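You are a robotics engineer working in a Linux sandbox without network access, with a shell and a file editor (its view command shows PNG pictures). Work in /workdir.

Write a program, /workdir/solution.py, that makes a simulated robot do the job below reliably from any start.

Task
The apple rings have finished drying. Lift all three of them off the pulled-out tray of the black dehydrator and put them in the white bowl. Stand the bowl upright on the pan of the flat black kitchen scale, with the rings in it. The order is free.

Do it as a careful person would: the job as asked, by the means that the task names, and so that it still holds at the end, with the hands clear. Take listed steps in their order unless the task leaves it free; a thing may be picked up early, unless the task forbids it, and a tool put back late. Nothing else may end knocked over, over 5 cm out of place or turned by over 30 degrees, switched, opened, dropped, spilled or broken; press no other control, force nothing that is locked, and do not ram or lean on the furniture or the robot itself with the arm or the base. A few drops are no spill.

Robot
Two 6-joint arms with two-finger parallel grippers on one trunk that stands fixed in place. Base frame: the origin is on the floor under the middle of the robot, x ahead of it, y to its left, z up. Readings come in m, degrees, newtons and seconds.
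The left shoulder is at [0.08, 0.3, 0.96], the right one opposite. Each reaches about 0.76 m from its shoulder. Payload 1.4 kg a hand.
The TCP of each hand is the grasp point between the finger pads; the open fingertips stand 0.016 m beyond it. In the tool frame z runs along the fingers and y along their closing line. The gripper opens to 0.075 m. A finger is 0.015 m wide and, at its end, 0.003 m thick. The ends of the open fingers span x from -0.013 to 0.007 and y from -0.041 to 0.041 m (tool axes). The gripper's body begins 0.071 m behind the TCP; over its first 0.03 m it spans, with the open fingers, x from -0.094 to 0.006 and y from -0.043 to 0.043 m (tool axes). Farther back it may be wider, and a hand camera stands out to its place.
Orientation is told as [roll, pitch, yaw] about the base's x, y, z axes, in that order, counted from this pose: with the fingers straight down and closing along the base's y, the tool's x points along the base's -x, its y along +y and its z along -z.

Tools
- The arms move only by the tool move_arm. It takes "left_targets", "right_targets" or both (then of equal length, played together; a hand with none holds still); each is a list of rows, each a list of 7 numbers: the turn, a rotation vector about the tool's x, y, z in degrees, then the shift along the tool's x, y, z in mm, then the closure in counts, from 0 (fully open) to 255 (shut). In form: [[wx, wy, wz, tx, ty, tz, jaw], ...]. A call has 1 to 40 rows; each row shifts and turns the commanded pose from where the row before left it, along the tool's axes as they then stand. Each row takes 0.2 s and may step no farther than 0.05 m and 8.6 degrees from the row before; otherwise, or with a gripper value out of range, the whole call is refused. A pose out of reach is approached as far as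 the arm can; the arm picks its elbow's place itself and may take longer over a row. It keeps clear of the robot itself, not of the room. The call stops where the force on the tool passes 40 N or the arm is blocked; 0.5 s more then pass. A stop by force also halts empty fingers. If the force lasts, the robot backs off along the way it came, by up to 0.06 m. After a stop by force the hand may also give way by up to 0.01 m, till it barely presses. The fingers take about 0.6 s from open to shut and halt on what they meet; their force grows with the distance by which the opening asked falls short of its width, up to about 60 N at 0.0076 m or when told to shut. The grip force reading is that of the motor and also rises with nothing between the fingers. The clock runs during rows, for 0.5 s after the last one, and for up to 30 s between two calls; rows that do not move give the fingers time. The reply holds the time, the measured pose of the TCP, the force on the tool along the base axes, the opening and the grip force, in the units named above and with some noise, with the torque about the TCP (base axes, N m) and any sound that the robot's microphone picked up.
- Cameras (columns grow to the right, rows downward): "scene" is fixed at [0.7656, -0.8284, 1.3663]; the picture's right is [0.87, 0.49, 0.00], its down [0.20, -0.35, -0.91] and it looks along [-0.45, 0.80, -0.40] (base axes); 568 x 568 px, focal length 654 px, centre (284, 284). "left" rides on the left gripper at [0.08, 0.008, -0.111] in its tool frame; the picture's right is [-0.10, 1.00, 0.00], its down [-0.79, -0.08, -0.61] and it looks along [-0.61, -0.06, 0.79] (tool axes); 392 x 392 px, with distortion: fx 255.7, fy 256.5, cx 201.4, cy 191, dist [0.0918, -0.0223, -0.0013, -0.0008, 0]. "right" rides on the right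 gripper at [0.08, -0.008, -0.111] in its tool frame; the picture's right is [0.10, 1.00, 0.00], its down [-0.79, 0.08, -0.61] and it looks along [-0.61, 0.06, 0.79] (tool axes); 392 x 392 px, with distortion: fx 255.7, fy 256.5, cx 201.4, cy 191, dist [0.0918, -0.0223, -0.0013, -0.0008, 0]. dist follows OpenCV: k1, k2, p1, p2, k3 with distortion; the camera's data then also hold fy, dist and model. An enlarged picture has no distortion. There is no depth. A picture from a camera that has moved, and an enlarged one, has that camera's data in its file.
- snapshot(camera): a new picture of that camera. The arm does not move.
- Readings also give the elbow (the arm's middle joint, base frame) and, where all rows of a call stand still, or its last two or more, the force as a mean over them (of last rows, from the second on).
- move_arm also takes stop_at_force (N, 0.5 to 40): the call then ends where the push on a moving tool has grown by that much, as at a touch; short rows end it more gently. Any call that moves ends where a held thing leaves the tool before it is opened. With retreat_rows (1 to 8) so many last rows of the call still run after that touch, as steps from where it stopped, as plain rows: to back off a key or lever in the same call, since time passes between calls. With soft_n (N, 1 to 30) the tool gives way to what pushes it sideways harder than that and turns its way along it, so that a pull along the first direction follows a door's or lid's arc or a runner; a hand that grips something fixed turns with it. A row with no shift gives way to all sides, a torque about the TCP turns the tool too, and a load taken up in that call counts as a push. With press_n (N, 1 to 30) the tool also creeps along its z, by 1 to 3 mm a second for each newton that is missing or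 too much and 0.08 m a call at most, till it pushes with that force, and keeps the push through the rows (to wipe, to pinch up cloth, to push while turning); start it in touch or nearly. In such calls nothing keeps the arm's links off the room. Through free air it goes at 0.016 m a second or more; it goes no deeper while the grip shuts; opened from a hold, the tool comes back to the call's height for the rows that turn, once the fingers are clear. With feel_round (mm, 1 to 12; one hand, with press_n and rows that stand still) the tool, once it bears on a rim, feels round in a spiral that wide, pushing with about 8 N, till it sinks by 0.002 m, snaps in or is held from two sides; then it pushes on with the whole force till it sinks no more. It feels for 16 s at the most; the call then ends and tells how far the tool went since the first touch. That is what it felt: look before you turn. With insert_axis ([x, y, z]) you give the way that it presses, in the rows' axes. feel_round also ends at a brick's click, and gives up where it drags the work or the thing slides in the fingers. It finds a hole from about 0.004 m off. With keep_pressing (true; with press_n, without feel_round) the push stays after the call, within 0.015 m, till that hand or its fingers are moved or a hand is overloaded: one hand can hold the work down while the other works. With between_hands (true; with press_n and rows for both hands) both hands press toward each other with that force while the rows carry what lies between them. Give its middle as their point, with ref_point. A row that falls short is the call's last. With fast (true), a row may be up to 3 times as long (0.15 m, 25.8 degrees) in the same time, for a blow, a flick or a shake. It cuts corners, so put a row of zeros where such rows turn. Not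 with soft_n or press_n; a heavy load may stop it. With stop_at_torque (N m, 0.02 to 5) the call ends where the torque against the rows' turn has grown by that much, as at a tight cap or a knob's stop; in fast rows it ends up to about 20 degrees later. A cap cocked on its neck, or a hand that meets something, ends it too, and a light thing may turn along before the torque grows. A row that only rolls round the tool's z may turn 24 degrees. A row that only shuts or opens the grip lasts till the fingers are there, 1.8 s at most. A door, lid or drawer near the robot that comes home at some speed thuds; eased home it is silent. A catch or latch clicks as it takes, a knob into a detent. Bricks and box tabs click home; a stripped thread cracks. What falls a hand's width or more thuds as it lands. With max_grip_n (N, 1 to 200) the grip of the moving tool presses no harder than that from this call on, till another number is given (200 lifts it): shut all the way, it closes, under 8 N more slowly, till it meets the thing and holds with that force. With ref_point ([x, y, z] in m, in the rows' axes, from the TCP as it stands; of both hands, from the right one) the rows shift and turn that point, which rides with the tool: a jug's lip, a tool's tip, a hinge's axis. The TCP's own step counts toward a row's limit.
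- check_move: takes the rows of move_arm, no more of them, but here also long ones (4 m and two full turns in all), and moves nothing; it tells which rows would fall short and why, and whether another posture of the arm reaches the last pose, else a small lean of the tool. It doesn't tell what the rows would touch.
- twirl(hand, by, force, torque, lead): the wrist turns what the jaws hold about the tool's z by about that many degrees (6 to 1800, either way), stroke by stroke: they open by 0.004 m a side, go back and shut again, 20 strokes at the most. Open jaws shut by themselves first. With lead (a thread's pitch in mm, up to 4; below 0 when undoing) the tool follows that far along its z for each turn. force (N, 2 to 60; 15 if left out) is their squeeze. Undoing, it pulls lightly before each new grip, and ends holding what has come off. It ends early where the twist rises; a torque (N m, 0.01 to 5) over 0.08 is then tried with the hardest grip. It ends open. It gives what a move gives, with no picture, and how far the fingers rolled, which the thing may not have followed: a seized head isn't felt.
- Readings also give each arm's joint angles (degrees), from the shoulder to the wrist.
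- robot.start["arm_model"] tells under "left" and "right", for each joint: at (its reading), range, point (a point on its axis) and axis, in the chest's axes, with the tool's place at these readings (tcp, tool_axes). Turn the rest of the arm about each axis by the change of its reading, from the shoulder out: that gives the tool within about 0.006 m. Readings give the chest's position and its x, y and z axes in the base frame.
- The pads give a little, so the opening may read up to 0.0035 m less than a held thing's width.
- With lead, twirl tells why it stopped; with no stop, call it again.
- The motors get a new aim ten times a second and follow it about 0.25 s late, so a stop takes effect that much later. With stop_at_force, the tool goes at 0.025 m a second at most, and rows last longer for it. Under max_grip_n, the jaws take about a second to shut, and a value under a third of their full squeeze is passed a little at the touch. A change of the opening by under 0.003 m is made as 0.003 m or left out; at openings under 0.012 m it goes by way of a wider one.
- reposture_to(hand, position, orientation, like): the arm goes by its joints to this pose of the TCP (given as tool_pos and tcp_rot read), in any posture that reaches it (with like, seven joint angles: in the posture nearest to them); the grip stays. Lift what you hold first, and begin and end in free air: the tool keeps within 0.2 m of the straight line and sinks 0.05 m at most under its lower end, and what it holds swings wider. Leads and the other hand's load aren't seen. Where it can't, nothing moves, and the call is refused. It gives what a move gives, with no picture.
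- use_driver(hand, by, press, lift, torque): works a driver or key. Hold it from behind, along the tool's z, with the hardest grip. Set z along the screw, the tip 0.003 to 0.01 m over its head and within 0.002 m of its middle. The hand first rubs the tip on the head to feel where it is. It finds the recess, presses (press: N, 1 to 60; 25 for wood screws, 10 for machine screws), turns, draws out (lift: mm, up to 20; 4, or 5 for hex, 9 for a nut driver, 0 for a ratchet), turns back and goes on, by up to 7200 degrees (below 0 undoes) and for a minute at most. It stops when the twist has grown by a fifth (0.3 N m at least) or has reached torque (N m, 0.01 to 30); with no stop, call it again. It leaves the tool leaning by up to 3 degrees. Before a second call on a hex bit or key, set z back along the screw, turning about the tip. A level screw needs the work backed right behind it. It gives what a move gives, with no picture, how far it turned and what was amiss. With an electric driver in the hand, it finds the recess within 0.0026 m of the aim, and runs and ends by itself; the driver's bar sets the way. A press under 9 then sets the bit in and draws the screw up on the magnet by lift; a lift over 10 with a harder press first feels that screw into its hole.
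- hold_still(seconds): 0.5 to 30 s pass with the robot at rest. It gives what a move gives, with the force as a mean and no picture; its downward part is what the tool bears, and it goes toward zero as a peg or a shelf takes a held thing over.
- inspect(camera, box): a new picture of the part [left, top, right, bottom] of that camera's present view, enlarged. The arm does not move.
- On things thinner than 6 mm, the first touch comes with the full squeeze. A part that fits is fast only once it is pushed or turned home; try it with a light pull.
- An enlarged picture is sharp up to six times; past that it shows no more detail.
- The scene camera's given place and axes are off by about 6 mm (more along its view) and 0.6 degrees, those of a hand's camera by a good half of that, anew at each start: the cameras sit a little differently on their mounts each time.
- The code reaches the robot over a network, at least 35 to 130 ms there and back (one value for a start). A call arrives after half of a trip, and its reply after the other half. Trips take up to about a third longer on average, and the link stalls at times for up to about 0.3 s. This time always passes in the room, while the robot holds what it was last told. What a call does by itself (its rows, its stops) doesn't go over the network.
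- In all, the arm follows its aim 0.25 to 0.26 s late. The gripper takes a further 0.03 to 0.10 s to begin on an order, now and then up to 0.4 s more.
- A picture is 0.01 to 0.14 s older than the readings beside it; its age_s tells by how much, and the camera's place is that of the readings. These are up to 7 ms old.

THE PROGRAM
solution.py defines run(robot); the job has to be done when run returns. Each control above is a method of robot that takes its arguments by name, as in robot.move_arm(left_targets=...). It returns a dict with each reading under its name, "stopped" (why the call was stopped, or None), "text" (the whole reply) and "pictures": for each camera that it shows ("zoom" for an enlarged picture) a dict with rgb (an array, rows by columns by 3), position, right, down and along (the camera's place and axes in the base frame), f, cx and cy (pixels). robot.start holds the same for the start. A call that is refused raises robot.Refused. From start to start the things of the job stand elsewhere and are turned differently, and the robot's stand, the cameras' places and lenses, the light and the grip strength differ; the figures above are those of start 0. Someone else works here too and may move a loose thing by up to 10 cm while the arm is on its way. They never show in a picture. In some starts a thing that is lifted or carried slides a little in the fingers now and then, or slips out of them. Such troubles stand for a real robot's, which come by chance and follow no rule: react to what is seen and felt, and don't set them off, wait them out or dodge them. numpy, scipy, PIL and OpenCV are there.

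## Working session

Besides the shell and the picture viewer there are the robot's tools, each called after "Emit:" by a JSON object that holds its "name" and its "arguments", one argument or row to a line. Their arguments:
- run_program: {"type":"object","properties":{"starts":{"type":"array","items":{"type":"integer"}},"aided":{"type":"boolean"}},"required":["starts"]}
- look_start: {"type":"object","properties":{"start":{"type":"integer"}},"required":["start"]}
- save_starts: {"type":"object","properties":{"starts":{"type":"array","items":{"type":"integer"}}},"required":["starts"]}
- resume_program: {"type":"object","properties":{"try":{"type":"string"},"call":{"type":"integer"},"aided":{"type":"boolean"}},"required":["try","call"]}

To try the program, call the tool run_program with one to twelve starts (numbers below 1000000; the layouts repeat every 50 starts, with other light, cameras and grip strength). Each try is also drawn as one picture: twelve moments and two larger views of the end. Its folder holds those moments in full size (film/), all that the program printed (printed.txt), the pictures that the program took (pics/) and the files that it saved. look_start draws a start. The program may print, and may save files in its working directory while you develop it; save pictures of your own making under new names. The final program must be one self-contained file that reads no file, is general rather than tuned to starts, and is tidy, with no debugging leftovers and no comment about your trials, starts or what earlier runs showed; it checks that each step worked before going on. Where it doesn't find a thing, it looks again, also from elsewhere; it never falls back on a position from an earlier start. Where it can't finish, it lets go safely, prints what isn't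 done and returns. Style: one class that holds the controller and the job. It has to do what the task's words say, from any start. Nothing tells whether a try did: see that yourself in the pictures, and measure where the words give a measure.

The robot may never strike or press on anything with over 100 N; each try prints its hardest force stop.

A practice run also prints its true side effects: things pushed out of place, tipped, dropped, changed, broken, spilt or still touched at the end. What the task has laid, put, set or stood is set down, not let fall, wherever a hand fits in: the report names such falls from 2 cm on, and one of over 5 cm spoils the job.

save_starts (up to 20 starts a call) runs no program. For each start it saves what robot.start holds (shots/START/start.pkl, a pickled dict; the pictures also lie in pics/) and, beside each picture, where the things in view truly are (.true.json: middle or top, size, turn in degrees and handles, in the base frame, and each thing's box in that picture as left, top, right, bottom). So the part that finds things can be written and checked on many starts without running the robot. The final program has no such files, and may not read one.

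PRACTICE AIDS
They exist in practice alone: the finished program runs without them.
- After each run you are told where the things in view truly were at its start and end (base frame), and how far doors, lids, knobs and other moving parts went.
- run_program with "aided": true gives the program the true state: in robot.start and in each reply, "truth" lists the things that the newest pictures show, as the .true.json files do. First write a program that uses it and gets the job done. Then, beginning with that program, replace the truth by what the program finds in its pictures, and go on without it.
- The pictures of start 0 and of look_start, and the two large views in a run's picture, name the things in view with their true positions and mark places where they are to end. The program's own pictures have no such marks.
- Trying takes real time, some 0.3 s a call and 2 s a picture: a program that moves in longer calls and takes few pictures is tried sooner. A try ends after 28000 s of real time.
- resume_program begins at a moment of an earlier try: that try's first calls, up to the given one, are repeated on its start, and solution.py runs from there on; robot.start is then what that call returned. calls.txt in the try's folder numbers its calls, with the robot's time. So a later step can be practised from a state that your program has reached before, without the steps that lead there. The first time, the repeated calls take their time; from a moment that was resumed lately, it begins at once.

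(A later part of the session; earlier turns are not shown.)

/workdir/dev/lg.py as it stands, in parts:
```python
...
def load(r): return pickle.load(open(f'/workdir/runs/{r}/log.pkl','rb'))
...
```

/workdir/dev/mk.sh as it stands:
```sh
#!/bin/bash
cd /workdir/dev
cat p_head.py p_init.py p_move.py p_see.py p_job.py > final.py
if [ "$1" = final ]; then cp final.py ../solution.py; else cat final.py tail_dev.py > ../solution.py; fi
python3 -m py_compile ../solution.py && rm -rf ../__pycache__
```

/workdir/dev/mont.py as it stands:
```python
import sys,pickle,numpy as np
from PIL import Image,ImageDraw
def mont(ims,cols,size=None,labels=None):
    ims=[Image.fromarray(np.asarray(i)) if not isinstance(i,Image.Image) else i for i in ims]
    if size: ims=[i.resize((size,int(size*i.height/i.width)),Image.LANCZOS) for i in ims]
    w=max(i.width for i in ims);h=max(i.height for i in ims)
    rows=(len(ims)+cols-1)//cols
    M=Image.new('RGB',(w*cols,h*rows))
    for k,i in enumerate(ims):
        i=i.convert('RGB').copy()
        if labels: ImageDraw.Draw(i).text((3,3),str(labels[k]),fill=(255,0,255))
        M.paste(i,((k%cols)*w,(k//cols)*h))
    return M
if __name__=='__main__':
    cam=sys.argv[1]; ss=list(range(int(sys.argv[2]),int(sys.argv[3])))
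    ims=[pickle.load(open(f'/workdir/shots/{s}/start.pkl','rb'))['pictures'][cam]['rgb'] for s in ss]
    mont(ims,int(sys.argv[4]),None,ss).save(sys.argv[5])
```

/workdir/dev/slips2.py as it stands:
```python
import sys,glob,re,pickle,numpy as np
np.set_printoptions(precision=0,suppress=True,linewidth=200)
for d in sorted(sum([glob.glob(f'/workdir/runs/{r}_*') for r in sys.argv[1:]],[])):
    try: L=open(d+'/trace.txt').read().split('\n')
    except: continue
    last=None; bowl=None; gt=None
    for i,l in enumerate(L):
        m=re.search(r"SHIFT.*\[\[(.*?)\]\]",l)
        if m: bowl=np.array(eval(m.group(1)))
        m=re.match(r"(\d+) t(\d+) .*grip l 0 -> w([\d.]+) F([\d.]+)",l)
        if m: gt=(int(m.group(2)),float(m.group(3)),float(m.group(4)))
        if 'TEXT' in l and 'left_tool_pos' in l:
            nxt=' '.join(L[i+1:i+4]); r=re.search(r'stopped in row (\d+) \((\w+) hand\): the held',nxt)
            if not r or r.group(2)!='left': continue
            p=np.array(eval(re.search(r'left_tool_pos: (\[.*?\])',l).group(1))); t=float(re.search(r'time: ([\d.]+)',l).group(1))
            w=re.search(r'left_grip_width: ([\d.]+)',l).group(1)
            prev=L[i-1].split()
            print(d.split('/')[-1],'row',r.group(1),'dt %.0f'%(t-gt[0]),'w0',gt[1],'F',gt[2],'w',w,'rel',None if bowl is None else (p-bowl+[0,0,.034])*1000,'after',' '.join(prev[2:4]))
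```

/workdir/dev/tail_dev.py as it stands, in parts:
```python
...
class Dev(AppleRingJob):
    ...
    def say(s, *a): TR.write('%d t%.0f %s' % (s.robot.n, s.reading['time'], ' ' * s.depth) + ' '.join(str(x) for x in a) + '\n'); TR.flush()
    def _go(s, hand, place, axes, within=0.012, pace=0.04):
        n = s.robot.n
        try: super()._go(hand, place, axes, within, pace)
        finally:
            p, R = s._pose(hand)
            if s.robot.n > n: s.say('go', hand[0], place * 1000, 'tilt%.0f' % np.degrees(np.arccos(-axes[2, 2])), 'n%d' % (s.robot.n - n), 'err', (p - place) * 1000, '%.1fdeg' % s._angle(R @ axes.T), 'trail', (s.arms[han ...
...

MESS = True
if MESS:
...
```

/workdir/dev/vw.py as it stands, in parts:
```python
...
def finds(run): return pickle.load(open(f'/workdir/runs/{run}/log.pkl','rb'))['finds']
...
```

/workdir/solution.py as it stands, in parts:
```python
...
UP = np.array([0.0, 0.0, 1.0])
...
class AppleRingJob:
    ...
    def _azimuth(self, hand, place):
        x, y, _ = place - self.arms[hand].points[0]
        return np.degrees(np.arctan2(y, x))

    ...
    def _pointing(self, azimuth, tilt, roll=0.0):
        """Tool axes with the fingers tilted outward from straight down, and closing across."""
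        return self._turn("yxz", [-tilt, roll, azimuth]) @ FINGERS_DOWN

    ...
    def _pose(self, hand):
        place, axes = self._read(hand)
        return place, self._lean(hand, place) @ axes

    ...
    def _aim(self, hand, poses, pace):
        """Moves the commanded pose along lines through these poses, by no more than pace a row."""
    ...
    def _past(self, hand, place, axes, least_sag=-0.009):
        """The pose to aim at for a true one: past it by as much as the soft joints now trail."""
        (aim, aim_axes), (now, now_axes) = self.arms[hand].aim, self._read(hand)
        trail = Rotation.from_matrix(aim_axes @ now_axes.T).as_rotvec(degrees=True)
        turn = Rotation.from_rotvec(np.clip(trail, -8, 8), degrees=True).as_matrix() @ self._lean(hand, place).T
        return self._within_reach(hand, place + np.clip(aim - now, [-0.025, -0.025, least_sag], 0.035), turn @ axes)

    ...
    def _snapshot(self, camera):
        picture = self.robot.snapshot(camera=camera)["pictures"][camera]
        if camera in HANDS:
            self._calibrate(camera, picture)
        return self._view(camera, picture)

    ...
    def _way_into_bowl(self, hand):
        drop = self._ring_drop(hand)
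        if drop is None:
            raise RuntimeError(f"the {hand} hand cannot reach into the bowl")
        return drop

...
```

Emit:
{"name": "run_program", "arguments": {
  "starts": [275,281,282,283,284,285,286,287,288,289,300,301],
  "aided": true
}}

```text
start 275: the program ran to its end; ended at 193 s after 135 calls; force stops 0; side effects: none; picture: runs/027_start275/film.png
truly, at the start (base frame, m): apple ring middle [0.59, 0.195, 0.931], turned -90.0 degrees; apple ring middle [0.59, 0.3, 0.931], turned -90.0 degrees; apple ring middle [0.575, 0.11, 0.931], turned -90.0 degrees; used dish middle [0.487, -0.104, 0.944], turned -1.0 degrees; kitchen scale pan top [0.598, -0.28, 0.928], turned -90.0 degrees; kitchen scale tare button middle [0.494, -0.335, 0.929], slid to -0.0 (shut 0.0, open 0.002); kitchen scale middle [0.58, -0.28, 0.919], turned -90.0 degrees; top left unit drawer middle [0.658, 0.43, 0.781], slid to 0.0 (shut 0.0, open 0.475); bottom drying tray middle [0.707, 0.2, 0.931], turned -180.0 degrees; right middle cupboard door middle [0.459, -0.495, 0.511], turned to 0.0 degrees (shut 0.0, open 108.0)
truly, at the end (base frame, m): apple ring middle [0.597, -0.294, 0.945], turned -141.0 degrees; apple ring middle [0.599, -0.298, 0.951], turned -140.0 degrees; apple ring middle [0.597, -0.291, 0.939], turned -140.0 degrees; used dish middle [0.596, -0.29, 0.962], turned -27.0 degrees; kitchen scale tare button middle [0.494, -0.335, 0.929], slid to -0.0 (shut 0.0, open 0.002); kitchen scale middle [0.58, -0.28, 0.919], turned -90.0 degrees; bottom drying tray middle [0.707, 0.2, 0.931], turned -180.0 degrees
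truly, parts that move: kitchen scale tare button slides from 0 (shut) to 2 (open) mm: -0 at the start, -0 to -0 on the way, -0 at the end; top left unit drawer slides from 0 (shut) to 475 (open) mm: 0 at the start, 0 to 0 on the way, 0 at the end; right middle cupboard door turns from 0 (shut) to 108 (open) degrees: 0 at the start, 0 to 0 on the way, 0 at the end; dehydrator door turns from 0 (shut) to 192 (open) degrees: 192 at the start, 192 to 192 on the way, 192 at the end; left middle cupboard door turns from 0 (shut) to 108 (open) degrees: 0 at the start, 0 to 0 on the way, 0 at the end; second left unit drawer slides from 0 (shut) to 475 (open) mm: -0 at the start, -0 to -0 on the way, -0 at the end
calls 135 pics 38 t 188.6 cal [True, True]

start 281: the program ran to its end; ended at 491 s after 285 calls; force stops 0; side effects: none; picture: runs/027_start281/film.png
truly, at the start (base frame, m): apple ring middle [0.54, 0.195, 0.931], turned -90.0 degrees; apple ring middle [0.54, 0.3, 0.931], turned -90.0 degrees; apple ring middle [0.525, 0.11, 0.931], turned -90.0 degrees; used dish middle [0.532, -0.102, 0.944], turned -3.0 degrees; kitchen scale pan top [0.548, -0.28, 0.928], turned -90.0 degrees; kitchen scale tare button middle [0.444, -0.335, 0.929], slid to -0.0 (shut 0.0, open 0.002); kitchen scale middle [0.53, -0.28, 0.919], turned -90.0 degrees; top left unit drawer middle [0.608, 0.43, 0.781], slid to 0.0 (shut 0.0, open 0.475); bottom drying tray middle [0.657, 0.2, 0.931], turned -180.0 degrees; second left unit drawer middle [0.608, 0.43, 0.637], slid to -0.0 (shut 0.0, open 0.475); right middle cupboard door middle [0.409, -0.495, 0.511], turned to 0.0 degrees (shut 0.0, open 108.0)
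truly, at the end (base frame, m): apple ring middle [0.538, -0.018, 0.913], turned 113.0 degrees; apple ring middle [0.552, -0.282, 0.945], turned -137.0 degrees; used dish middle [0.551, -0.278, 0.962], turned -28.0 degrees; kitchen scale tare button middle [0.444, -0.335, 0.929], slid to -0.0 (shut 0.0, open 0.002); kitchen scale middle [0.53, -0.28, 0.919], turned -90.0 degrees; bottom drying tray middle [0.652, 0.2, 0.931], turned 178.0 degrees
truly, parts that move: kitchen scale tare button slides from 0 (shut) to 2 (open) mm: -0 at the start, -0 to -0 on the way, -0 at the end; top left unit drawer slides from 0 (shut) to 475 (open) mm: 0 at the start, 0 to 0 on the way, 0 at the end; second left unit drawer slides from 0 (shut) to 475 (open) mm: -0 at the start, -0 to -0 on the way, -0 at the end; right middle cupboard door turns from 0 (shut) to 108 (open) degrees: 0 at the start, 0 to 0 on the way, 0 at the end; dehydrator door turns from 0 (shut) to 192 (open) degrees: 192 at the start, 192 to 192 on the way, 192 at the end; dehydrator timer dial turns from 0 (shut) to 270 (open) degrees: 0 at the start, 0 to 0 on the way, 0 at the end
Trying again, as the fingers did not come down round the ring.
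Trying again, as DROPPED ring at 0.102.
Trying again, as the fingers did not come down round the ring.
Trying again, as the fingers did not come down round the ring.
Trying again, as a ring is not where it was seen.
Trying again, as the fingers did not come down round the ring.
Trying again, as the fingers did not come down round the ring.
Not done: 1 of the rings could not be put in the bowl.
calls 285 pics 82 t 490.9 cal [True, True]

start 282: the program ran to its end; ended at 258 s after 182 calls; force stops 0; side effects: none; picture: runs/027_start282/film.png
truly, at the start (base frame, m): apple ring middle [0.49, 0.145, 0.931], turned -90.0 degrees; apple ring middle [0.49, 0.25, 0.931], turned -90.0 degrees; apple ring middle [0.475, 0.06, 0.931], turned -90.0 degrees; used dish middle [0.425, -0.144, 0.944], turned 86.0 degrees; kitchen scale pan top [0.498, -0.33, 0.928], turned -90.0 degrees; kitchen scale tare button middle [0.394, -0.385, 0.929], slid to -0.0 (shut 0.0, open 0.002); kitchen scale middle [0.48, -0.33, 0.919], turned -90.0 degrees; bottom drying tray middle [0.607, 0.15, 0.931], turned -180.0 degrees; top left unit drawer middle [0.558, 0.38, 0.781], slid to 0.0 (shut 0.0, open 0.475); cutting board middle [0.63, 0.525, 0.917], turned -87.0 degrees; dehydrator door middle [0.647, 0.15, 1.243], turned to 192.0 degrees (shut 0.0, open 192.0)
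truly, at the end (base frame, m): apple ring middle [0.51, -0.333, 0.951], turned -110.0 degrees; used dish top [0.51, -0.329, 0.936], turned 63.0 degrees; apple ring middle [0.51, -0.335, 0.945], turned -155.0 degrees; used dish middle [0.51, -0.329, 0.962], turned 63.0 degrees; kitchen scale tare button middle [0.394, -0.385, 0.929], slid to -0.0 (shut 0.0, open 0.002); kitchen scale middle [0.48, -0.33, 0.919], turned -90.0 degrees; bottom drying tray middle [0.607, 0.15, 0.931], turned -180.0 degrees; dehydrator door middle [0.647, 0.15, 1.243], turned to 192.0 degrees (shut 0.0, open 192.0); cutting board middle [0.63, 0.525, 0.917], turned -87.0 degrees
truly, parts that move: kitchen scale tare button slides from 0 (shut) to 2 (open) mm: -0 at the start, -0 to -0 on the way, -0 at the end; top left unit drawer slides from 0 (shut) to 475 (open) mm: 0 at the start, 0 to 0 on the way, 0 at the end; dehydrator door turns from 0 (shut) to 192 (open) degrees: 192 at the start, 192 to 192 on the way, 192 at the end; left middle cupboard door turns from 0 (shut) to 108 (open) degrees: 0 at the start, 0 to 0 on the way, 0 at the end; second left unit drawer slides from 0 (shut) to 475 (open) mm: -0 at the start, -0 to -0 on the way, -0 at the end
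Trying again, as the left hand cannot reach into the bowl.
Trying again, as the left arm stopped: stopped in row 3 (left hand): the held thing left the tool; the commanded pose is now the measured one.
calls 182 pics 55 t 253.2 cal [True, True]

start 283: the program ran to its end; ended at 777 s after 377 calls; force stops 0; side effects: apple ring was dropped, not set down; apple ring was let fall 5 cm into its place; picture: runs/027_start283/film.png
truly, at the start (base frame, m): apple ring middle [0.54, 0.195, 0.931], turned -90.0 degrees; apple ring middle [0.54, 0.3, 0.931], turned -90.0 degrees; apple ring middle [0.525, 0.11, 0.931], turned -90.0 degrees; used dish middle [0.525, -0.095, 0.944], turned -9.0 degrees; kitchen scale middle [0.53, -0.28, 0.919], turned -90.0 degrees; top left unit drawer middle [0.608, 0.43, 0.781], slid to 0.0 (shut 0.0, open 0.475); bottom drying tray middle [0.657, 0.2, 0.931], turned -180.0 degrees; second left unit drawer middle [0.608, 0.43, 0.637], slid to -0.0 (shut 0.0, open 0.475); right middle cupboard door middle [0.409, -0.495, 0.511], turned to 0.0 degrees (shut 0.0, open 108.0)
truly, at the end (base frame, m): apple ring middle [0.537, -0.284, 0.951], turned -94.0 degrees; used dish middle [0.536, -0.271, 0.962], turned -28.0 degrees; kitchen scale tare button middle [0.444, -0.335, 0.929], slid to -0.0 (shut 0.0, open 0.002); kitchen scale middle [0.53, -0.28, 0.919], turned -90.0 degrees; bottom drying tray middle [0.657, 0.2, 0.931], turned -180.0 degrees; top left unit drawer middle [0.608, 0.43, 0.781], slid to 0.0 (shut 0.0, open 0.475)
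truly, parts that move: top left unit drawer slides from 0 (shut) to 475 (open) mm: 0 at the start, 0 to 0 on the way, 0 at the end; second left unit drawer slides from 0 (shut) to 475 (open) mm: -0 at the start, -0 to -0 on the way, -0 at the end; right middle cupboard door turns from 0 (shut) to 108 (open) degrees: 0 at the start, 0 to 0 on the way, 0 at the end; dehydrator door turns from 0 (shut) to 192 (open) degrees: 192 at the start, 192 to 192 on the way, 192 at the end; kitchen scale tare button slides from 0 (shut) to 2 (open) mm: -0 at the start, -0 to -0 on the way, -0 at the end; dehydrator timer dial turns from 0 (shut) to 270 (open) degrees: 0 at the start, 0 to 0 on the way, 0 at the end
Trying again, as DROPPED ring at 0.094.
Trying again, as the left arm stopped: stopped in row 7 (left hand): the held thing left the tool; the commanded pose is now the measured one.
Trying again, as the bowl does not sit well in the fingers.
Not sure: no ring lies about, but only 2 were seen to go into the bowl.
calls 377 pics 126 t 777.1 cal [True, True]

start 284: the program ran to its end; ended at 597 s after 294 calls; force stops 0; side effects: none; picture: runs/027_start284/film.png
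truly, at the start (base frame, m): apple ring middle [0.54, 0.195, 0.931], turned -90.0 degrees; apple ring middle [0.54, 0.3, 0.931], turned -90.0 degrees; apple ring middle [0.525, 0.11, 0.931], turned -90.0 degrees; used dish middle [0.516, -0.104, 0.944], turned -92.0 degrees; kitchen scale pan top [0.548, -0.28, 0.928], turned -90.0 degrees; kitchen scale tare button middle [0.444, -0.335, 0.929], slid to -0.0 (shut 0.0, open 0.002); kitchen scale middle [0.53, -0.28, 0.919], turned -90.0 degrees; top left unit drawer middle [0.608, 0.43, 0.781], slid to 0.0 (shut 0.0, open 0.475); bottom drying tray middle [0.657, 0.2, 0.931], turned -180.0 degrees; second left unit drawer middle [0.608, 0.43, 0.637], slid to -0.0 (shut 0.0, open 0.475); right middle cupboard door middle [0.409, -0.495, 0.511], turned to 0.0 degrees (shut 0.0, open 108.0)
truly, at the end (base frame, m): apple ring middle [0.563, -0.276, 0.951], turned -19.0 degrees; used dish middle [0.557, -0.275, 0.962], turned -121.0 degrees; kitchen scale tare button middle [0.444, -0.335, 0.929], slid to -0.0 (shut 0.0, open 0.002); kitchen scale middle [0.53, -0.28, 0.919], turned -90.0 degrees; bottom drying tray middle [0.658, 0.202, 0.931], turned 180.0 degrees
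truly, parts that move: kitchen scale tare button slides from 0 (shut) to 2 (open) mm: -0 at the start, -0 to -0 on the way, -0 at the end; top left unit drawer slides from 0 (shut) to 475 (open) mm: 0 at the start, 0 to 0 on the way, 0 at the end; second left unit drawer slides from 0 (shut) to 475 (open) mm: -0 at the start, -0 to -0 on the way, -0 at the end; right middle cupboard door turns from 0 (shut) to 108 (open) degrees: 0 at the start, 0 to 0 on the way, 0 at the end; dehydrator door turns from 0 (shut) to 192 (open) degrees: 192 at the start, 192 to 192 on the way, 192 at the end; dehydrator timer dial turns from 0 (shut) to 270 (open) degrees: 0 at the start, 0 to 0 on the way, 0 at the end; left middle cupboard door turns from 0 (shut) to 108 (open) degrees: 0 at the start, 0 to 0 on the way, 0 at the end
Trying again, as DROPPED ring at 0.089.
Trying again, as the left arm stopped: stopped in row 7 (left hand): the held thing left the tool; the commanded pose is now the measured one.
Trying again, as a ring is not where it was seen.
Trying again, as a ring is not where it was seen.
calls 294 pics 94 t 593.2 cal [True, True]

start 285: the program ran to its end; ended at 379 s after 284 calls; force stops 0; side effects: none; picture: runs/027_start285/film.png
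truly, at the start (base frame, m): apple ring middle [0.54, 0.145, 0.931], turned -90.0 degrees; apple ring middle [0.54, 0.25, 0.931], turned -90.0 degrees; apple ring middle [0.525, 0.06, 0.931], turned -90.0 degrees; used dish middle [0.525, -0.141, 0.944], turned 89.0 degrees; kitchen scale pan top [0.548, -0.33, 0.928], turned -90.0 degrees; kitchen scale tare button middle [0.444, -0.385, 0.929], slid to -0.0 (shut 0.0, open 0.002); kitchen scale middle [0.53, -0.33, 0.919], turned -90.0 degrees; top left unit drawer middle [0.608, 0.38, 0.781], slid to 0.0 (shut 0.0, open 0.475); bottom drying tray middle [0.657, 0.15, 0.931], turned -180.0 degrees; second left unit drawer middle [0.608, 0.38, 0.637], slid to -0.0 (shut 0.0, open 0.475); cutting board middle [0.68, 0.525, 0.917], turned -87.0 degrees; left middle cupboard door middle [0.409, -0.095, 0.511], turned to 0.0 degrees (shut 0.0, open 108.0)
truly, at the end (base frame, m): apple ring middle [0.558, -0.334, 0.951], turned -120.0 degrees; apple ring middle [0.56, -0.333, 0.945], turned -153.0 degrees; used dish middle [0.56, -0.328, 0.962], turned 59.0 degrees; kitchen scale tare button middle [0.444, -0.385, 0.929], slid to -0.0 (shut 0.0, open 0.002); kitchen scale middle [0.53, -0.33, 0.919], turned -90.0 degrees; bottom drying tray middle [0.657, 0.15, 0.931], turned -180.0 degrees
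truly, parts that move: kitchen scale tare button slides from 0 (shut) to 2 (open) mm: -0 at the start, -0 to -0 on the way, -0 at the end; top left unit drawer slides from 0 (shut) to 475 (open) mm: 0 at the start, 0 to 0 on the way, 0 at the end; second left unit drawer slides from 0 (shut) to 475 (open) mm: -0 at the start, -0 to -0 on the way, -0 at the end; left middle cupboard door turns from 0 (shut) to 108 (open) degrees: 0 at the start, 0 to 0 on the way, 0 at the end; dehydrator door turns from 0 (shut) to 192 (open) degrees: 192 at the start, 192 to 192 on the way, 192 at the end
Trying again, as DROPPED ring at 0.103.
Trying again, as a ring is not where it was seen.
Trying again, as a ring is not where it was seen.
Trying again, as a ring is not where it was seen.
Trying again, as a ring is not where it was seen.
calls 284 pics 76 t 375.7 cal [True, True]

start 286: the program ran to its end; ended at 399 s after 210 calls; force stops 0; side effects: apple ring was dropped, not set down; apple ring was let fall 8 cm into its place; picture: runs/027_start286/film.png
truly, at the start (base frame, m): apple ring middle [0.54, 0.195, 0.931], turned -90.0 degrees; apple ring middle [0.54, 0.3, 0.931], turned -90.0 degrees; apple ring middle [0.525, 0.11, 0.931], turned -90.0 degrees; used dish middle [0.458, -0.094, 0.944], turned -96.0 degrees; kitchen scale pan top [0.548, -0.28, 0.928], turned -90.0 degrees; kitchen scale tare button middle [0.444, -0.335, 0.929], slid to -0.0 (shut 0.0, open 0.002); kitchen scale middle [0.53, -0.28, 0.919], turned -90.0 degrees; top left unit drawer middle [0.608, 0.43, 0.781], slid to 0.0 (shut 0.0, open 0.475); bottom drying tray middle [0.657, 0.2, 0.931], turned -180.0 degrees; second left unit drawer middle [0.608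, 0.43, 0.637], slid to -0.0 (shut 0.0, open 0.475); right middle cupboard door middle [0.409, -0.495, 0.511], turned to 0.0 degrees (shut 0.0, open 108.0)
truly, at the end (base frame, m): apple ring middle [0.557, -0.27, 0.951], turned 28.0 degrees; used dish middle [0.559, -0.27, 0.962], turned -124.0 degrees; kitchen scale tare button middle [0.444, -0.335, 0.929], slid to -0.0 (shut 0.0, open 0.002); kitchen scale middle [0.53, -0.28, 0.919], turned -90.0 degrees; bottom drying tray middle [0.657, 0.2, 0.931], turned 180.0 degrees; top left unit drawer middle [0.608, 0.43, 0.781], slid to 0.0 (shut 0.0, open 0.475)
truly, parts that move: kitchen scale tare button slides from 0 (shut) to 2 (open) mm: -0 at the start, -0 to -0 on the way, -0 at the end; top left unit drawer slides from 0 (shut) to 475 (open) mm: 0 at the start, 0 to 0 on the way, 0 at the end; second left unit drawer slides from 0 (shut) to 475 (open) mm: -0 at the start, -0 to -0 on the way, -0 at the end; right middle cupboard door turns from 0 (shut) to 108 (open) degrees: 0 at the start, 0 to 0 on the way, 0 at the end; dehydrator door turns from 0 (shut) to 192 (open) degrees: 192 at the start, 192 to 192 on the way, 192 at the end; left middle cupboard door turns from 0 (shut) to 108 (open) degrees: 0 at the start, 0 to 0 on the way, 0 at the end
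Trying again, as the left arm stopped: stopped in row 10 (left hand): the held thing left the tool; the commanded pose is now the measured one.
Trying again, as DROPPED ring at 0.094.
Not sure: no ring lies about, but only 2 were seen to go into the bowl.
calls 210 pics 66 t 398.5 cal [True, True]

start 287: the program ran to its end; ended at 266 s after 190 calls; force stops 0; side effects: none; picture: runs/027_start287/film.png
truly, at the start (base frame, m): apple ring middle [0.54, 0.195, 0.931], turned -90.0 degrees; apple ring middle [0.54, 0.3, 0.931], turned -90.0 degrees; apple ring middle [0.525, 0.11, 0.931], turned -90.0 degrees; used dish middle [0.534, -0.091, 0.944], turned 4.0 degrees; kitchen scale tare button middle [0.444, -0.335, 0.929], slid to -0.0 (shut 0.0, open 0.002); kitchen scale middle [0.53, -0.28, 0.919], turned -90.0 degrees; top left unit drawer middle [0.608, 0.43, 0.781], slid to 0.0 (shut 0.0, open 0.475); bottom drying tray middle [0.657, 0.2, 0.931], turned -180.0 degrees; second left unit drawer middle [0.608, 0.43, 0.637], slid to -0.0 (shut 0.0, open 0.475); right middle cupboard door middle [0.409, -0.495, 0.511], turned to 0.0 degrees (shut 0.0, open 108.0)
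truly, at the end (base frame, m): apple ring middle [0.559, -0.277, 0.939], turned -147.0 degrees; apple ring middle [0.56, -0.281, 0.945], turned -148.0 degrees; apple ring middle [0.561, -0.283, 0.951], turned -148.0 degrees; used dish middle [0.559, -0.275, 0.962], turned -29.0 degrees; kitchen scale tare button middle [0.444, -0.335, 0.929], slid to -0.0 (shut 0.0, open 0.002); kitchen scale middle [0.53, -0.28, 0.919], turned -90.0 degrees; bottom drying tray middle [0.657, 0.2, 0.931], turned -180.0 degrees
truly, parts that move: kitchen scale tare button slides from 0 (shut) to 2 (open) mm: -0 at the start, -0 to -0 on the way, -0 at the end; top left unit drawer slides from 0 (shut) to 475 (open) mm: 0 at the start, 0 to 0 on the way, 0 at the end; second left unit drawer slides from 0 (shut) to 475 (open) mm: -0 at the start, -0 to -0 on the way, -0 at the end; right middle cupboard door turns from 0 (shut) to 108 (open) degrees: 0 at the start, 0 to 0 on the way, 0 at the end; dehydrator door turns from 0 (shut) to 192 (open) degrees: 192 at the start, 192 to 192 on the way, 192 at the end; left middle cupboard door turns from 0 (shut) to 108 (open) degrees: 0 at the start, 0 to 0 on the way, 0 at the end
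Trying again, as DROPPED ring at 0.085.
calls 190 pics 57 t 261.0 cal [True, True]

start 288: the program ran to its end; ended at 386 s after 225 calls; force stops 0; side effects: none; picture: runs/027_start288/film.png
truly, at the start (base frame, m): apple ring middle [0.59, 0.195, 0.931], turned -90.0 degrees; apple ring middle [0.59, 0.3, 0.931], turned -90.0 degrees; apple ring middle [0.575, 0.11, 0.931], turned -90.0 degrees; used dish middle [0.575, -0.105, 0.944], turned -89.0 degrees; kitchen scale pan top [0.598, -0.28, 0.928], turned -90.0 degrees; kitchen scale tare button middle [0.494, -0.335, 0.929], slid to -0.0 (shut 0.0, open 0.002); kitchen scale middle [0.58, -0.28, 0.919], turned -90.0 degrees; top left unit drawer middle [0.658, 0.43, 0.781], slid to 0.0 (shut 0.0, open 0.475); bottom drying tray middle [0.707, 0.2, 0.931], turned -180.0 degrees; right middle cupboard door middle [0.459, -0.495, 0.511], turned to 0.0 degrees (shut 0.0, open 108.0)
truly, at the end (base frame, m): apple ring middle [0.604, -0.289, 0.951], turned -67.0 degrees; used dish middle [0.596, -0.287, 0.962], turned -110.0 degrees; kitchen scale pan top [0.598, -0.28, 0.928], turned -90.0 degrees; kitchen scale tare button middle [0.494, -0.335, 0.929], slid to -0.0 (shut 0.0, open 0.002); kitchen scale middle [0.58, -0.28, 0.919], turned -90.0 degrees; bottom drying tray middle [0.707, 0.2, 0.931], turned 180.0 degrees
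truly, parts that move: kitchen scale tare button slides from 0 (shut) to 2 (open) mm: -0 at the start, -0 to -0 on the way, -0 at the end; top left unit drawer slides from 0 (shut) to 475 (open) mm: 0 at the start, 0 to 0 on the way, 0 at the end; right middle cupboard door turns from 0 (shut) to 108 (open) degrees: 0 at the start, 0 to 0 on the way, 0 at the end; dehydrator door turns from 0 (shut) to 192 (open) degrees: 192 at the start, 192 to 192 on the way, 192 at the end; left middle cupboard door turns from 0 (shut) to 108 (open) degrees: 0 at the start, 0 to 0 on the way, 0 at the end; second left unit drawer slides from 0 (shut) to 475 (open) mm: -0 at the start, -0 to -0 on the way, -0 at the end
Trying again, as DROPPED ring at 0.094.
calls 225 pics 69 t 382.4 cal [True, True]

start 289: the program ran to its end; ended at 315 s after 198 calls; force stops 0; side effects: none; picture: runs/027_start289/film.png
truly, at the start (base frame, m): apple ring middle [0.54, 0.195, 0.931], turned -90.0 degrees; apple ring middle [0.54, 0.3, 0.931], turned -90.0 degrees; apple ring middle [0.525, 0.11, 0.931], turned -90.0 degrees; used dish middle [0.539, -0.093, 0.944], turned 3.0 degrees; kitchen scale pan top [0.548, -0.28, 0.928], turned -90.0 degrees; kitchen scale tare button middle [0.444, -0.335, 0.929], slid to -0.0 (shut 0.0, open 0.002); kitchen scale middle [0.53, -0.28, 0.919], turned -90.0 degrees; top left unit drawer middle [0.608, 0.43, 0.781], slid to 0.0 (shut 0.0, open 0.475); bottom drying tray middle [0.657, 0.2, 0.931], turned -180.0 degrees; second left unit drawer middle [0.608, 0.43, 0.637], slid to -0.0 (shut 0.0, open 0.475); right middle cupboard door middle [0.409, -0.495, 0.511], turned to 0.0 degrees (shut 0.0, open 108.0)
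truly, at the end (base frame, m): apple ring middle [0.555, -0.277, 0.951], turned -62.0 degrees; used dish middle [0.556, -0.275, 0.962], turned -28.0 degrees; kitchen scale pan top [0.548, -0.28, 0.928], turned -90.0 degrees; kitchen scale tare button middle [0.444, -0.335, 0.929], slid to -0.0 (shut 0.0, open 0.002); kitchen scale middle [0.53, -0.28, 0.919], turned -90.0 degrees; bottom drying tray middle [0.656, 0.202, 0.931], turned 179.0 degrees
truly, parts that move: kitchen scale tare button slides from 0 (shut) to 2 (open) mm: -0 at the start, -0 to -0 on the way, -0 at the end; top left unit drawer slides from 0 (shut) to 475 (open) mm: 0 at the start, 0 to 0 on the way, 0 at the end; second left unit drawer slides from 0 (shut) to 475 (open) mm: -0 at the start, -0 to -0 on the way, -0 at the end; right middle cupboard door turns from 0 (shut) to 108 (open) degrees: 0 at the start, 0 to 0 on the way, 0 at the end; dehydrator door turns from 0 (shut) to 192 (open) degrees: 192 at the start, 192 to 192 on the way, 192 at the end; left middle cupboard door turns from 0 (shut) to 108 (open) degrees: 0 at the start, 0 to 0 on the way, 0 at the end
Trying again, as DROPPED ring at 0.095.
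Trying again, as the fingers did not come down round the ring.
Trying again, as a ring is not where it was seen.
calls 198 pics 59 t 310.8 cal [True, True]

start 300: the program ran to its end; ended at 250 s after 175 calls; force stops 0; side effects: none; picture: runs/027_start300/film.png
truly, at the start (base frame, m): apple ring middle [0.49, 0.145, 0.931], turned -90.0 degrees; apple ring middle [0.49, 0.25, 0.931], turned -90.0 degrees; apple ring middle [0.475, 0.06, 0.931], turned -90.0 degrees; used dish middle [0.503, -0.146, 0.944], turned 178.0 degrees; kitchen scale pan top [0.498, -0.33, 0.928], turned -90.0 degrees; kitchen scale tare button middle [0.394, -0.385, 0.929], slid to -0.0 (shut 0.0, open 0.002); kitchen scale middle [0.48, -0.33, 0.919], turned -90.0 degrees; bottom drying tray middle [0.607, 0.15, 0.931], turned -180.0 degrees; top left unit drawer middle [0.558, 0.38, 0.781], slid to 0.0 (shut 0.0, open 0.475); cutting board middle [0.63, 0.525, 0.917], turned -87.0 degrees
truly, at the end (base frame, m): apple ring middle [0.506, -0.337, 0.951], turned -129.0 degrees; used dish middle [0.507, -0.329, 0.962], turned 145.0 degrees; kitchen scale tare button middle [0.394, -0.385, 0.929], slid to -0.0 (shut 0.0, open 0.002); kitchen scale middle [0.48, -0.33, 0.919], turned -90.0 degrees; bottom drying tray middle [0.607, 0.15, 0.931], turned -180.0 degrees; cutting board middle [0.63, 0.525, 0.917], turned -87.0 degrees
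truly, parts that move: kitchen scale tare button slides from 0 (shut) to 2 (open) mm: -0 at the start, -0 to -0 on the way, -0 at the end; top left unit drawer slides from 0 (shut) to 475 (open) mm: 0 at the start, 0 to 0 on the way, 0 at the end; dehydrator door turns from 0 (shut) to 192 (open) degrees: 192 at the start, 192 to 192 on the way, 192 at the end; left middle cupboard door turns from 0 (shut) to 108 (open) degrees: 0 at the start, 0 to 0 on the way, 0 at the end; second left unit drawer slides from 0 (shut) to 475 (open) mm: -0 at the start, -0 to -0 on the way, -0 at the end
Trying again, as DROPPED ring at 0.103.
calls 175 pics 52 t 244.9 cal [True, True]

start 301: the program ran to its end; ended at 354 s after 204 calls; force stops 0; side effects: none; picture: runs/027_start301/film.png
truly, at the start (base frame, m): apple ring middle [0.54, 0.195, 0.931], turned -90.0 degrees; apple ring middle [0.54, 0.3, 0.931], turned -90.0 degrees; apple ring middle [0.525, 0.11, 0.931], turned -90.0 degrees; used dish middle [0.473, -0.097, 0.944], turned 93.0 degrees; kitchen scale pan top [0.548, -0.28, 0.928], turned -90.0 degrees; kitchen scale tare button middle [0.444, -0.335, 0.929], slid to -0.0 (shut 0.0, open 0.002); kitchen scale middle [0.53, -0.28, 0.919], turned -90.0 degrees; top left unit drawer middle [0.608, 0.43, 0.781], slid to 0.0 (shut 0.0, open 0.475); bottom drying tray middle [0.657, 0.2, 0.931], turned -180.0 degrees; second left unit drawer middle [0.608, 0.43, 0.637], slid to -0.0 (shut 0.0, open 0.475); right middle cupboard door middle [0.409, -0.495, 0.511], turned to 0.0 degrees (shut 0.0, open 108.0)
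truly, at the end (base frame, m): apple ring middle [0.569, -0.277, 0.951], turned -18.0 degrees; used dish middle [0.559, -0.278, 0.962], turned 64.0 degrees; kitchen scale pan top [0.548, -0.28, 0.928], turned -90.0 degrees; kitchen scale tare button middle [0.444, -0.335, 0.929], slid to -0.0 (shut 0.0, open 0.002); kitchen scale middle [0.53, -0.28, 0.919], turned -90.0 degrees; bottom drying tray middle [0.661, 0.201, 0.932], turned -179.0 degrees; dehydrator door middle [0.697, 0.2, 1.243], turned to 192.0 degrees (shut 0.0, open 192.0)
truly, parts that move: kitchen scale tare button slides from 0 (shut) to 2 (open) mm: -0 at the start, -0 to -0 on the way, -0 at the end; top left unit drawer slides from 0 (shut) to 475 (open) mm: 0 at the start, 0 to 0 on the way, 0 at the end; second left unit drawer slides from 0 (shut) to 475 (open) mm: -0 at the start, -0 to -0 on the way, -0 at the end; right middle cupboard door turns from 0 (shut) to 108 (open) degrees: 0 at the start, 0 to 0 on the way, 0 at the end; dehydrator door turns from 0 (shut) to 192 (open) degrees: 192 at the start, 192 to 192 on the way, 192 at the end; left middle cupboard door turns from 0 (shut) to 108 (open) degrees: 0 at the start, 0 to 0 on the way, 0 at the end; dehydrator timer dial turns from 0 (shut) to 270 (open) degrees: 0 at the start, 0 to 0 on the way, 0 at the end
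Trying again, as DROPPED ring at 0.083.
calls 204 pics 61 t 349.7 cal [True, True]
```

```bash
cd /workdir/dev; python3 slips2.py 027; cat > held.py <<'E'
import sys,glob,re,pickle,numpy as np
from vw import finds
for d in sorted(sum([glob.glob(f'/workdir/runs/{r}_*') for r in sys.argv[1:]],[])):
    run=d.split('/')[-1]
    try: fs=finds(run); L=open(d+'/trace.txt').read().split('\n')
    except Exception: continue
    slips=[int(l.split()[0]) for l in L if '!!' in l and 'left the tool' in l]
    out=[]
    for f in fs:
        if f['model']=='bowl' and f['view']['camera']=='scene':
            for t in f['truth']:
                if t['name']=='apple ring' and 'centre' in t and t['centre'][2]>0.94 and (t['centre'][2]>0.95 or t['centre'][1]>0):
                    s=[n-f['n'] for n in slips if 0<n-f['n']<=3]
                    out.append('%d%s'%(t.get('tilt') or 0,'*%d'%s[0] if s else ''))
    print(run,' '.join(out))
E
python3 held.py 024 025 026 027
```

```text
027_start283 row 7 dt 9 w0 59.2 F 3.5 w 0.0486 rel [ -7.  31. 110.] after go l
027_start284 row 7 dt 9 w0 58.5 F 5.3 w 0.0323 rel [ -2.  43. 120.] after go l
027_start286 row 10 dt 8 w0 57.6 F 7.9 w 0.036 rel [-6.  3. 92.] after go l
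024_start129 1 4 4 9 5 6 38 38 31
024_start238 1*1 1 3 1 1 3*2
024_start239 1*1 4 3 1*1 4 3 1 2
024_start250 1 2 4*2 4 3
024_start251 1 2 4 3 4 3
024_start252 5 3 1 3 2 1
024_start253 1 3 4 2 4 2
024_start254 0 3 4 3 5 2
024_start256 1 2 4 1 3 1
024_start259 1 6 3 1 5 1
024_start261 1 2 1 6 4 3
025_start129 2 4 4
025_start255 2 2 3 1 3
025_start257 1 4 4 1
025_start258 1 1 5 1 4 1
025_start260 1 3 2 4 3
025_start262 1 4 4 3
025_start263 4 3 1 3 4
025_start264 1 3 4 3 1 3
025_start265 2 1 3 1 3 1
025_start266 1 2 3 3 3 4
025_start267 4 0 3 3
025_start268 2 3 3 2
026_start269 1 1 1 1 1
026_start270 0 0 3 0 4 1
026_start271 1 2 4 1 4 2
026_start272 4 1 3 5
026_start273 1 2 4 3 3 4
026_start274 1 2 1 1 4
026_start275 1*3 3 5 2
026_start276 1 5 3 8
026_start277 2 2 0 3
026_start278 4*2 0 3 4*2
026_start279 1 4 7 4 7
026_start280 4 4 1 1
027_start275 0 4 3 2
027_start281 1 3 5
027_start282 0 3 4 3 5 8
027_start283 0 0 5*2 20
027_start284 1 3*2 166 166 170 161 154
027_start285 1 4 10 4
027_start286 1*2 4 175 175 179
027_start287 4 4 3
027_start288 1 62 3 62 1 2 2 5
027_start289 0 0 4 179
027_start300 1 3 4 3 1 3
027_start301 1 1 5 158
```

```bash
cd /workdir; for r in 024_start129 026_start275 026_start278 027_start283 027_start284 027_start286 024_start238 025_start264; do grep -h TEXT runs/$r/trace.txt | sed 's/left_tcp_rot[^|]*|//; s/left_wrist_torque[^|]*|//; s/left_joint[^|]*|//; s/left_elbow[^|]*|//; s/right_[^|]*|//g; s/chest[^|]*|//g; s/  */ /g; s/left_//g' | cut -c1-330 | sed "s/^/$r/"; done
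```

```text
024_start129 TEXT time: 84.0 | tool_pos: [0.4904, -0.1074, 1.0037] | wrist_force: [-0.7, 0.8, -1.4] | grip_width: 0.0319 | gripper_force: 0.0 | left joints allow a turn about the tool's z of: [110.0, -120.0] | stopped in row 8 (left hand): the held thing left the tool; the commanded pose is now t
026_start275 TEXT time: 60.0 | tool_pos: [0.4856, -0.0639, 1.0155] | wrist_force: [1.0, -2.2, 0.4] | grip_width: 0.0328 | gripper_force: 0.1 | left joints allow a turn about the tool's z of: [120.0, -120.0] | stopped in row 11 (left hand): the held thing left the tool; the commanded pose is now
026_start278 TEXT time: 183.9 | tool_pos: [0.4659, -0.0919, 0.9718] | wrist_force: [-7.3, 6.8, -4.1] | grip_width: 0.0386 | gripper_force: 0.1 | left joints allow a turn about the tool's z of: [120.0, -120.0] | stopped in row 10 (left hand): the held thing left the tool; the commanded 
026_start278 TEXT time: 239.3 | tool_pos: [0.5378, 0.2375, 0.973] | wrist_force: [3.1, 0.3, 1.2] | grip_width: 0.0296 | gripper_force: 0.1 | left joints allow a turn about the tool's z of: [110.0, -130.0] | stopped in row 1 (left hand): the held thing left the tool; the commanded pose is now th
026_start278 TEXT time: 267.2 | tool_pos: [0.4674, -0.07, 1.0137] | wrist_force: [-5.0, 4.5, -3.9] | grip_width: 0.0487 | gripper_force: 0.0 | left joints allow a turn about the tool's z of: [120.0, -120.0] | stopped in row 9 (left hand): the held thing left the tool; the commanded pose i
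027_start283 TEXT time: 107.4 | tool_pos: [0.5183, -0.0637, 1.0202] | wrist_force: [-8.1, 6.4, -4.6] | grip_width: 0.0486 | gripper_force: 0.1 | left joints allow a turn about the tool's z of: [120.0, -120.0] | stopped in row 7 (left hand): the held thing left the tool; the commanded pose is now
027_start284 TEXT time: 108.2 | tool_pos: [0.5141, -0.0602, 1.0296] | wrist_force: [-0.9, 0.5, -0.9] | grip_width: 0.0323 | gripper_force: 0.0 | left joints allow a turn about the tool's z of: [120.0, -120.0] | stopped in row 7 (left hand): the held thing left the tool; the commanded pose is no
027_start286 TEXT time: 42.1 | tool_pos: [0.4524, -0.0909, 1.0022] | wrist_force: [-5.8, 5.6, -3.4] | grip_width: 0.036 | gripper_force: 0.1 | left joints allow a turn about the tool's z of: [120.0, -120.0] | stopped in row 10 (left hand): the held thing left the tool; the commanded pose is now 
024_start238 TEXT time: 167.0 | tool_pos: [0.5728, 0.1145, 1.018] | wrist_force: [10.5, -3.5, 4.4] | grip_width: 0.0304 | gripper_force: 0.0 | left joints allow a turn about the tool's z of: [120.0, -120.0] | stopped in row 3 (left hand): the held thing left the tool; the commanded pose is now the mea
024_start238 TEXT time: 263.8 | tool_pos: [0.5136, -0.0553, 0.9774] | wrist_force: [-2.9, 2.4, -2.5] | grip_width: 0.0488 | gripper_force: 0.0 | left joints allow a turn about the tool's z of: [120.0, -120.0] | stopped in row 9 (left hand): the held thing left the tool; the commanded pose is now the mea
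025_start264 TEXT time: 144.5 | tool_pos: [0.5343, 0.0807, 0.9952] | wrist_force: [1.0, 0.2, 1.3] | grip_width: 0.0276 | gripper_force: 0.1 | left joints allow a turn about the tool's z of: [120.0, -120.0] | stopped in row 8 (left hand): the held thing left the tool; the commanded pose is now t
025_start264 TEXT time: 168.5 | tool_pos: [0.5333, 0.0588, 0.9928] | wrist_force: [-0.2, 1.0, -0.6] | grip_width: 0.0286 | gripper_force: 0.1 | left joints allow a turn about the tool's z of: [120.0, -120.0] | stopped in row 4 (left hand): the held thing left the tool; the commanded pose is now
```

```bash
cd /workdir/dev; python3 - <<'E'
import pickle,numpy as np,re
np.set_printoptions(precision=0,suppress=True,linewidth=200)
for run in ['024_start129','026_start275','026_start278','027_start283','027_start284','027_start286']:
    D=pickle.load(open(f'/workdir/runs/{run}/log.pkl','rb')); M=D['moves']
    for i,(n,h,aim,r) in enumerate(M):
        if r.get('stopped') and h=='left':
            B=[(f['n'],t['centre']) for f in D['finds'] for t in f['truth'] if t['name']=='used dish' and 'centre' in t]
            b0=[c for k,c in B if k<n][-1]; b1=[c for k,c in B if k>n][0]; b=np.array(b0)-[0,0,.034]
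            p=M[i-1]
            print(run,n,r['stopped'][:18],'dt %.1f'%(r['time']-p[3]['time']),'from',(np.array(p[3]['left_tool_pos'])-b)*1000,'aim0',(p[2][0]-b)*1000,'to',(np.array(r['left_tool_pos'])-b)*1000,'bowl',b0,b1)
E
```

```text
024_start129 64 stopped in row 8 ( dt 3.2 from [ 98. 173. 103.] aim0 [100. 174. 101.] to [ 4. 38. 94.] bowl [0.486, -0.145, 0.944] [0.481, -0.161, 0.944]
026_start275 47 stopped in row 11  dt 3.7 from [142. 212. 105.] aim0 [141. 213. 113.] to [ -1.  40. 106.] bowl [0.487, -0.104, 0.944] [0.487, -0.104, 0.944]
026_start278 123 stopped in row 10  dt 3.2 from [ 74. 184. 107.] aim0 [ 75. 184. 105.] to [ 3. 14. 62.] bowl [0.463, -0.106, 0.944] [0.463, -0.106, 0.944]
026_start278 172 stopped in row 1 ( dt 1.9 from [ 72. 356.  58.] aim0 [ 75. 356.  68.] to [ 75. 344.  63.] bowl [0.463, -0.106, 0.944] [0.463, -0.106, 0.944]
026_start278 197 stopped in row 9 ( dt 2.3 from [ 75. 184. 105.] aim0 [ 77. 185. 103.] to [  4.  36. 104.] bowl [0.463, -0.106, 0.944] [0.463, -0.106, 0.944]
027_start283 84 stopped in row 7 ( dt 2.6 from [ 11. 179. 115.] aim0 [ 11. 179. 113.] to [ -7.  31. 110.] bowl [0.525, -0.095, 0.944] [0.525, -0.095, 0.944]
027_start284 86 stopped in row 7 ( dt 3.1 from [ 20. 177. 118.] aim0 [ 20. 176. 116.] to [ -2.  43. 120.] bowl [0.516, -0.103, 0.944] [0.516, -0.103, 0.944]
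027_start286 32 stopped in row 10  dt 3.5 from [ 63. 198. 122.] aim0 [ 63. 197. 125.] to [-6.  3. 92.] bowl [0.458, -0.094, 0.944] [0.458, -0.094, 0.944]
```

```bash
cd /workdir/dev; sed -i 's/^MESS = True/MESS = False/' tail_dev.py; ./mk.sh; cat >> ../solution.py <<'E'

def _probe(s, hand):
    over, place = s._way_into_bowl(hand)[0], s._pose(hand)[0]
    low = np.array([place[0], over[1] + 0.15, max(place[2], over[2] - 0.035)]); la = s._pointing(s._azimuth(hand, low), 40)
    over, inside, axes = s._way_into_bowl(hand)
    def tell(tag):
        s._snapshot('scene'); T = s.robot.truth
        return tag + ' ' + ' '.join('%s%s' % (np.int32(np.array(t['centre']) * 1000), t.get('tilt')) for t in T if 'centre' in t and (t['name'] == 'used dish' or (t['name'] == 'apple ring' and (t['centre'][1] < 0.05 or t['centre'][2] > 0.94))))
    try:
        for dz in (0, 0, 6, 9, 12, 15, 18, 21):
            d = dz * 0.001 * UP
            s._go(hand, low, la, pace=0.025)
            s._go(hand, np.r_[low[:2], over[2] + 0.005] - d, la, pace=0.02)
            way = [s._past(hand, over - d, axes, least_sag=0.007), s._past(hand, 0.15 * over + 0.85 * inside, axes)]
            s.say('SWEEP', dz); s._aim(hand, way, pace=0.025); s.say(tell('IN %d' % dz))
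            s._go(hand, over + 0.02 * UP, axes, pace=0.02); s._go(hand, np.r_[low[:2], over[2] + 0.02], la, pace=0.025)
    except RuntimeError as e:
        s.say('LOST', e, tell(''))
    raise SystemExit
Dev._put_ring = _probe
_run0 = run
def run(robot):
    try: _run0(robot)
    except SystemExit: pass
E
```

```text
(no output)
```

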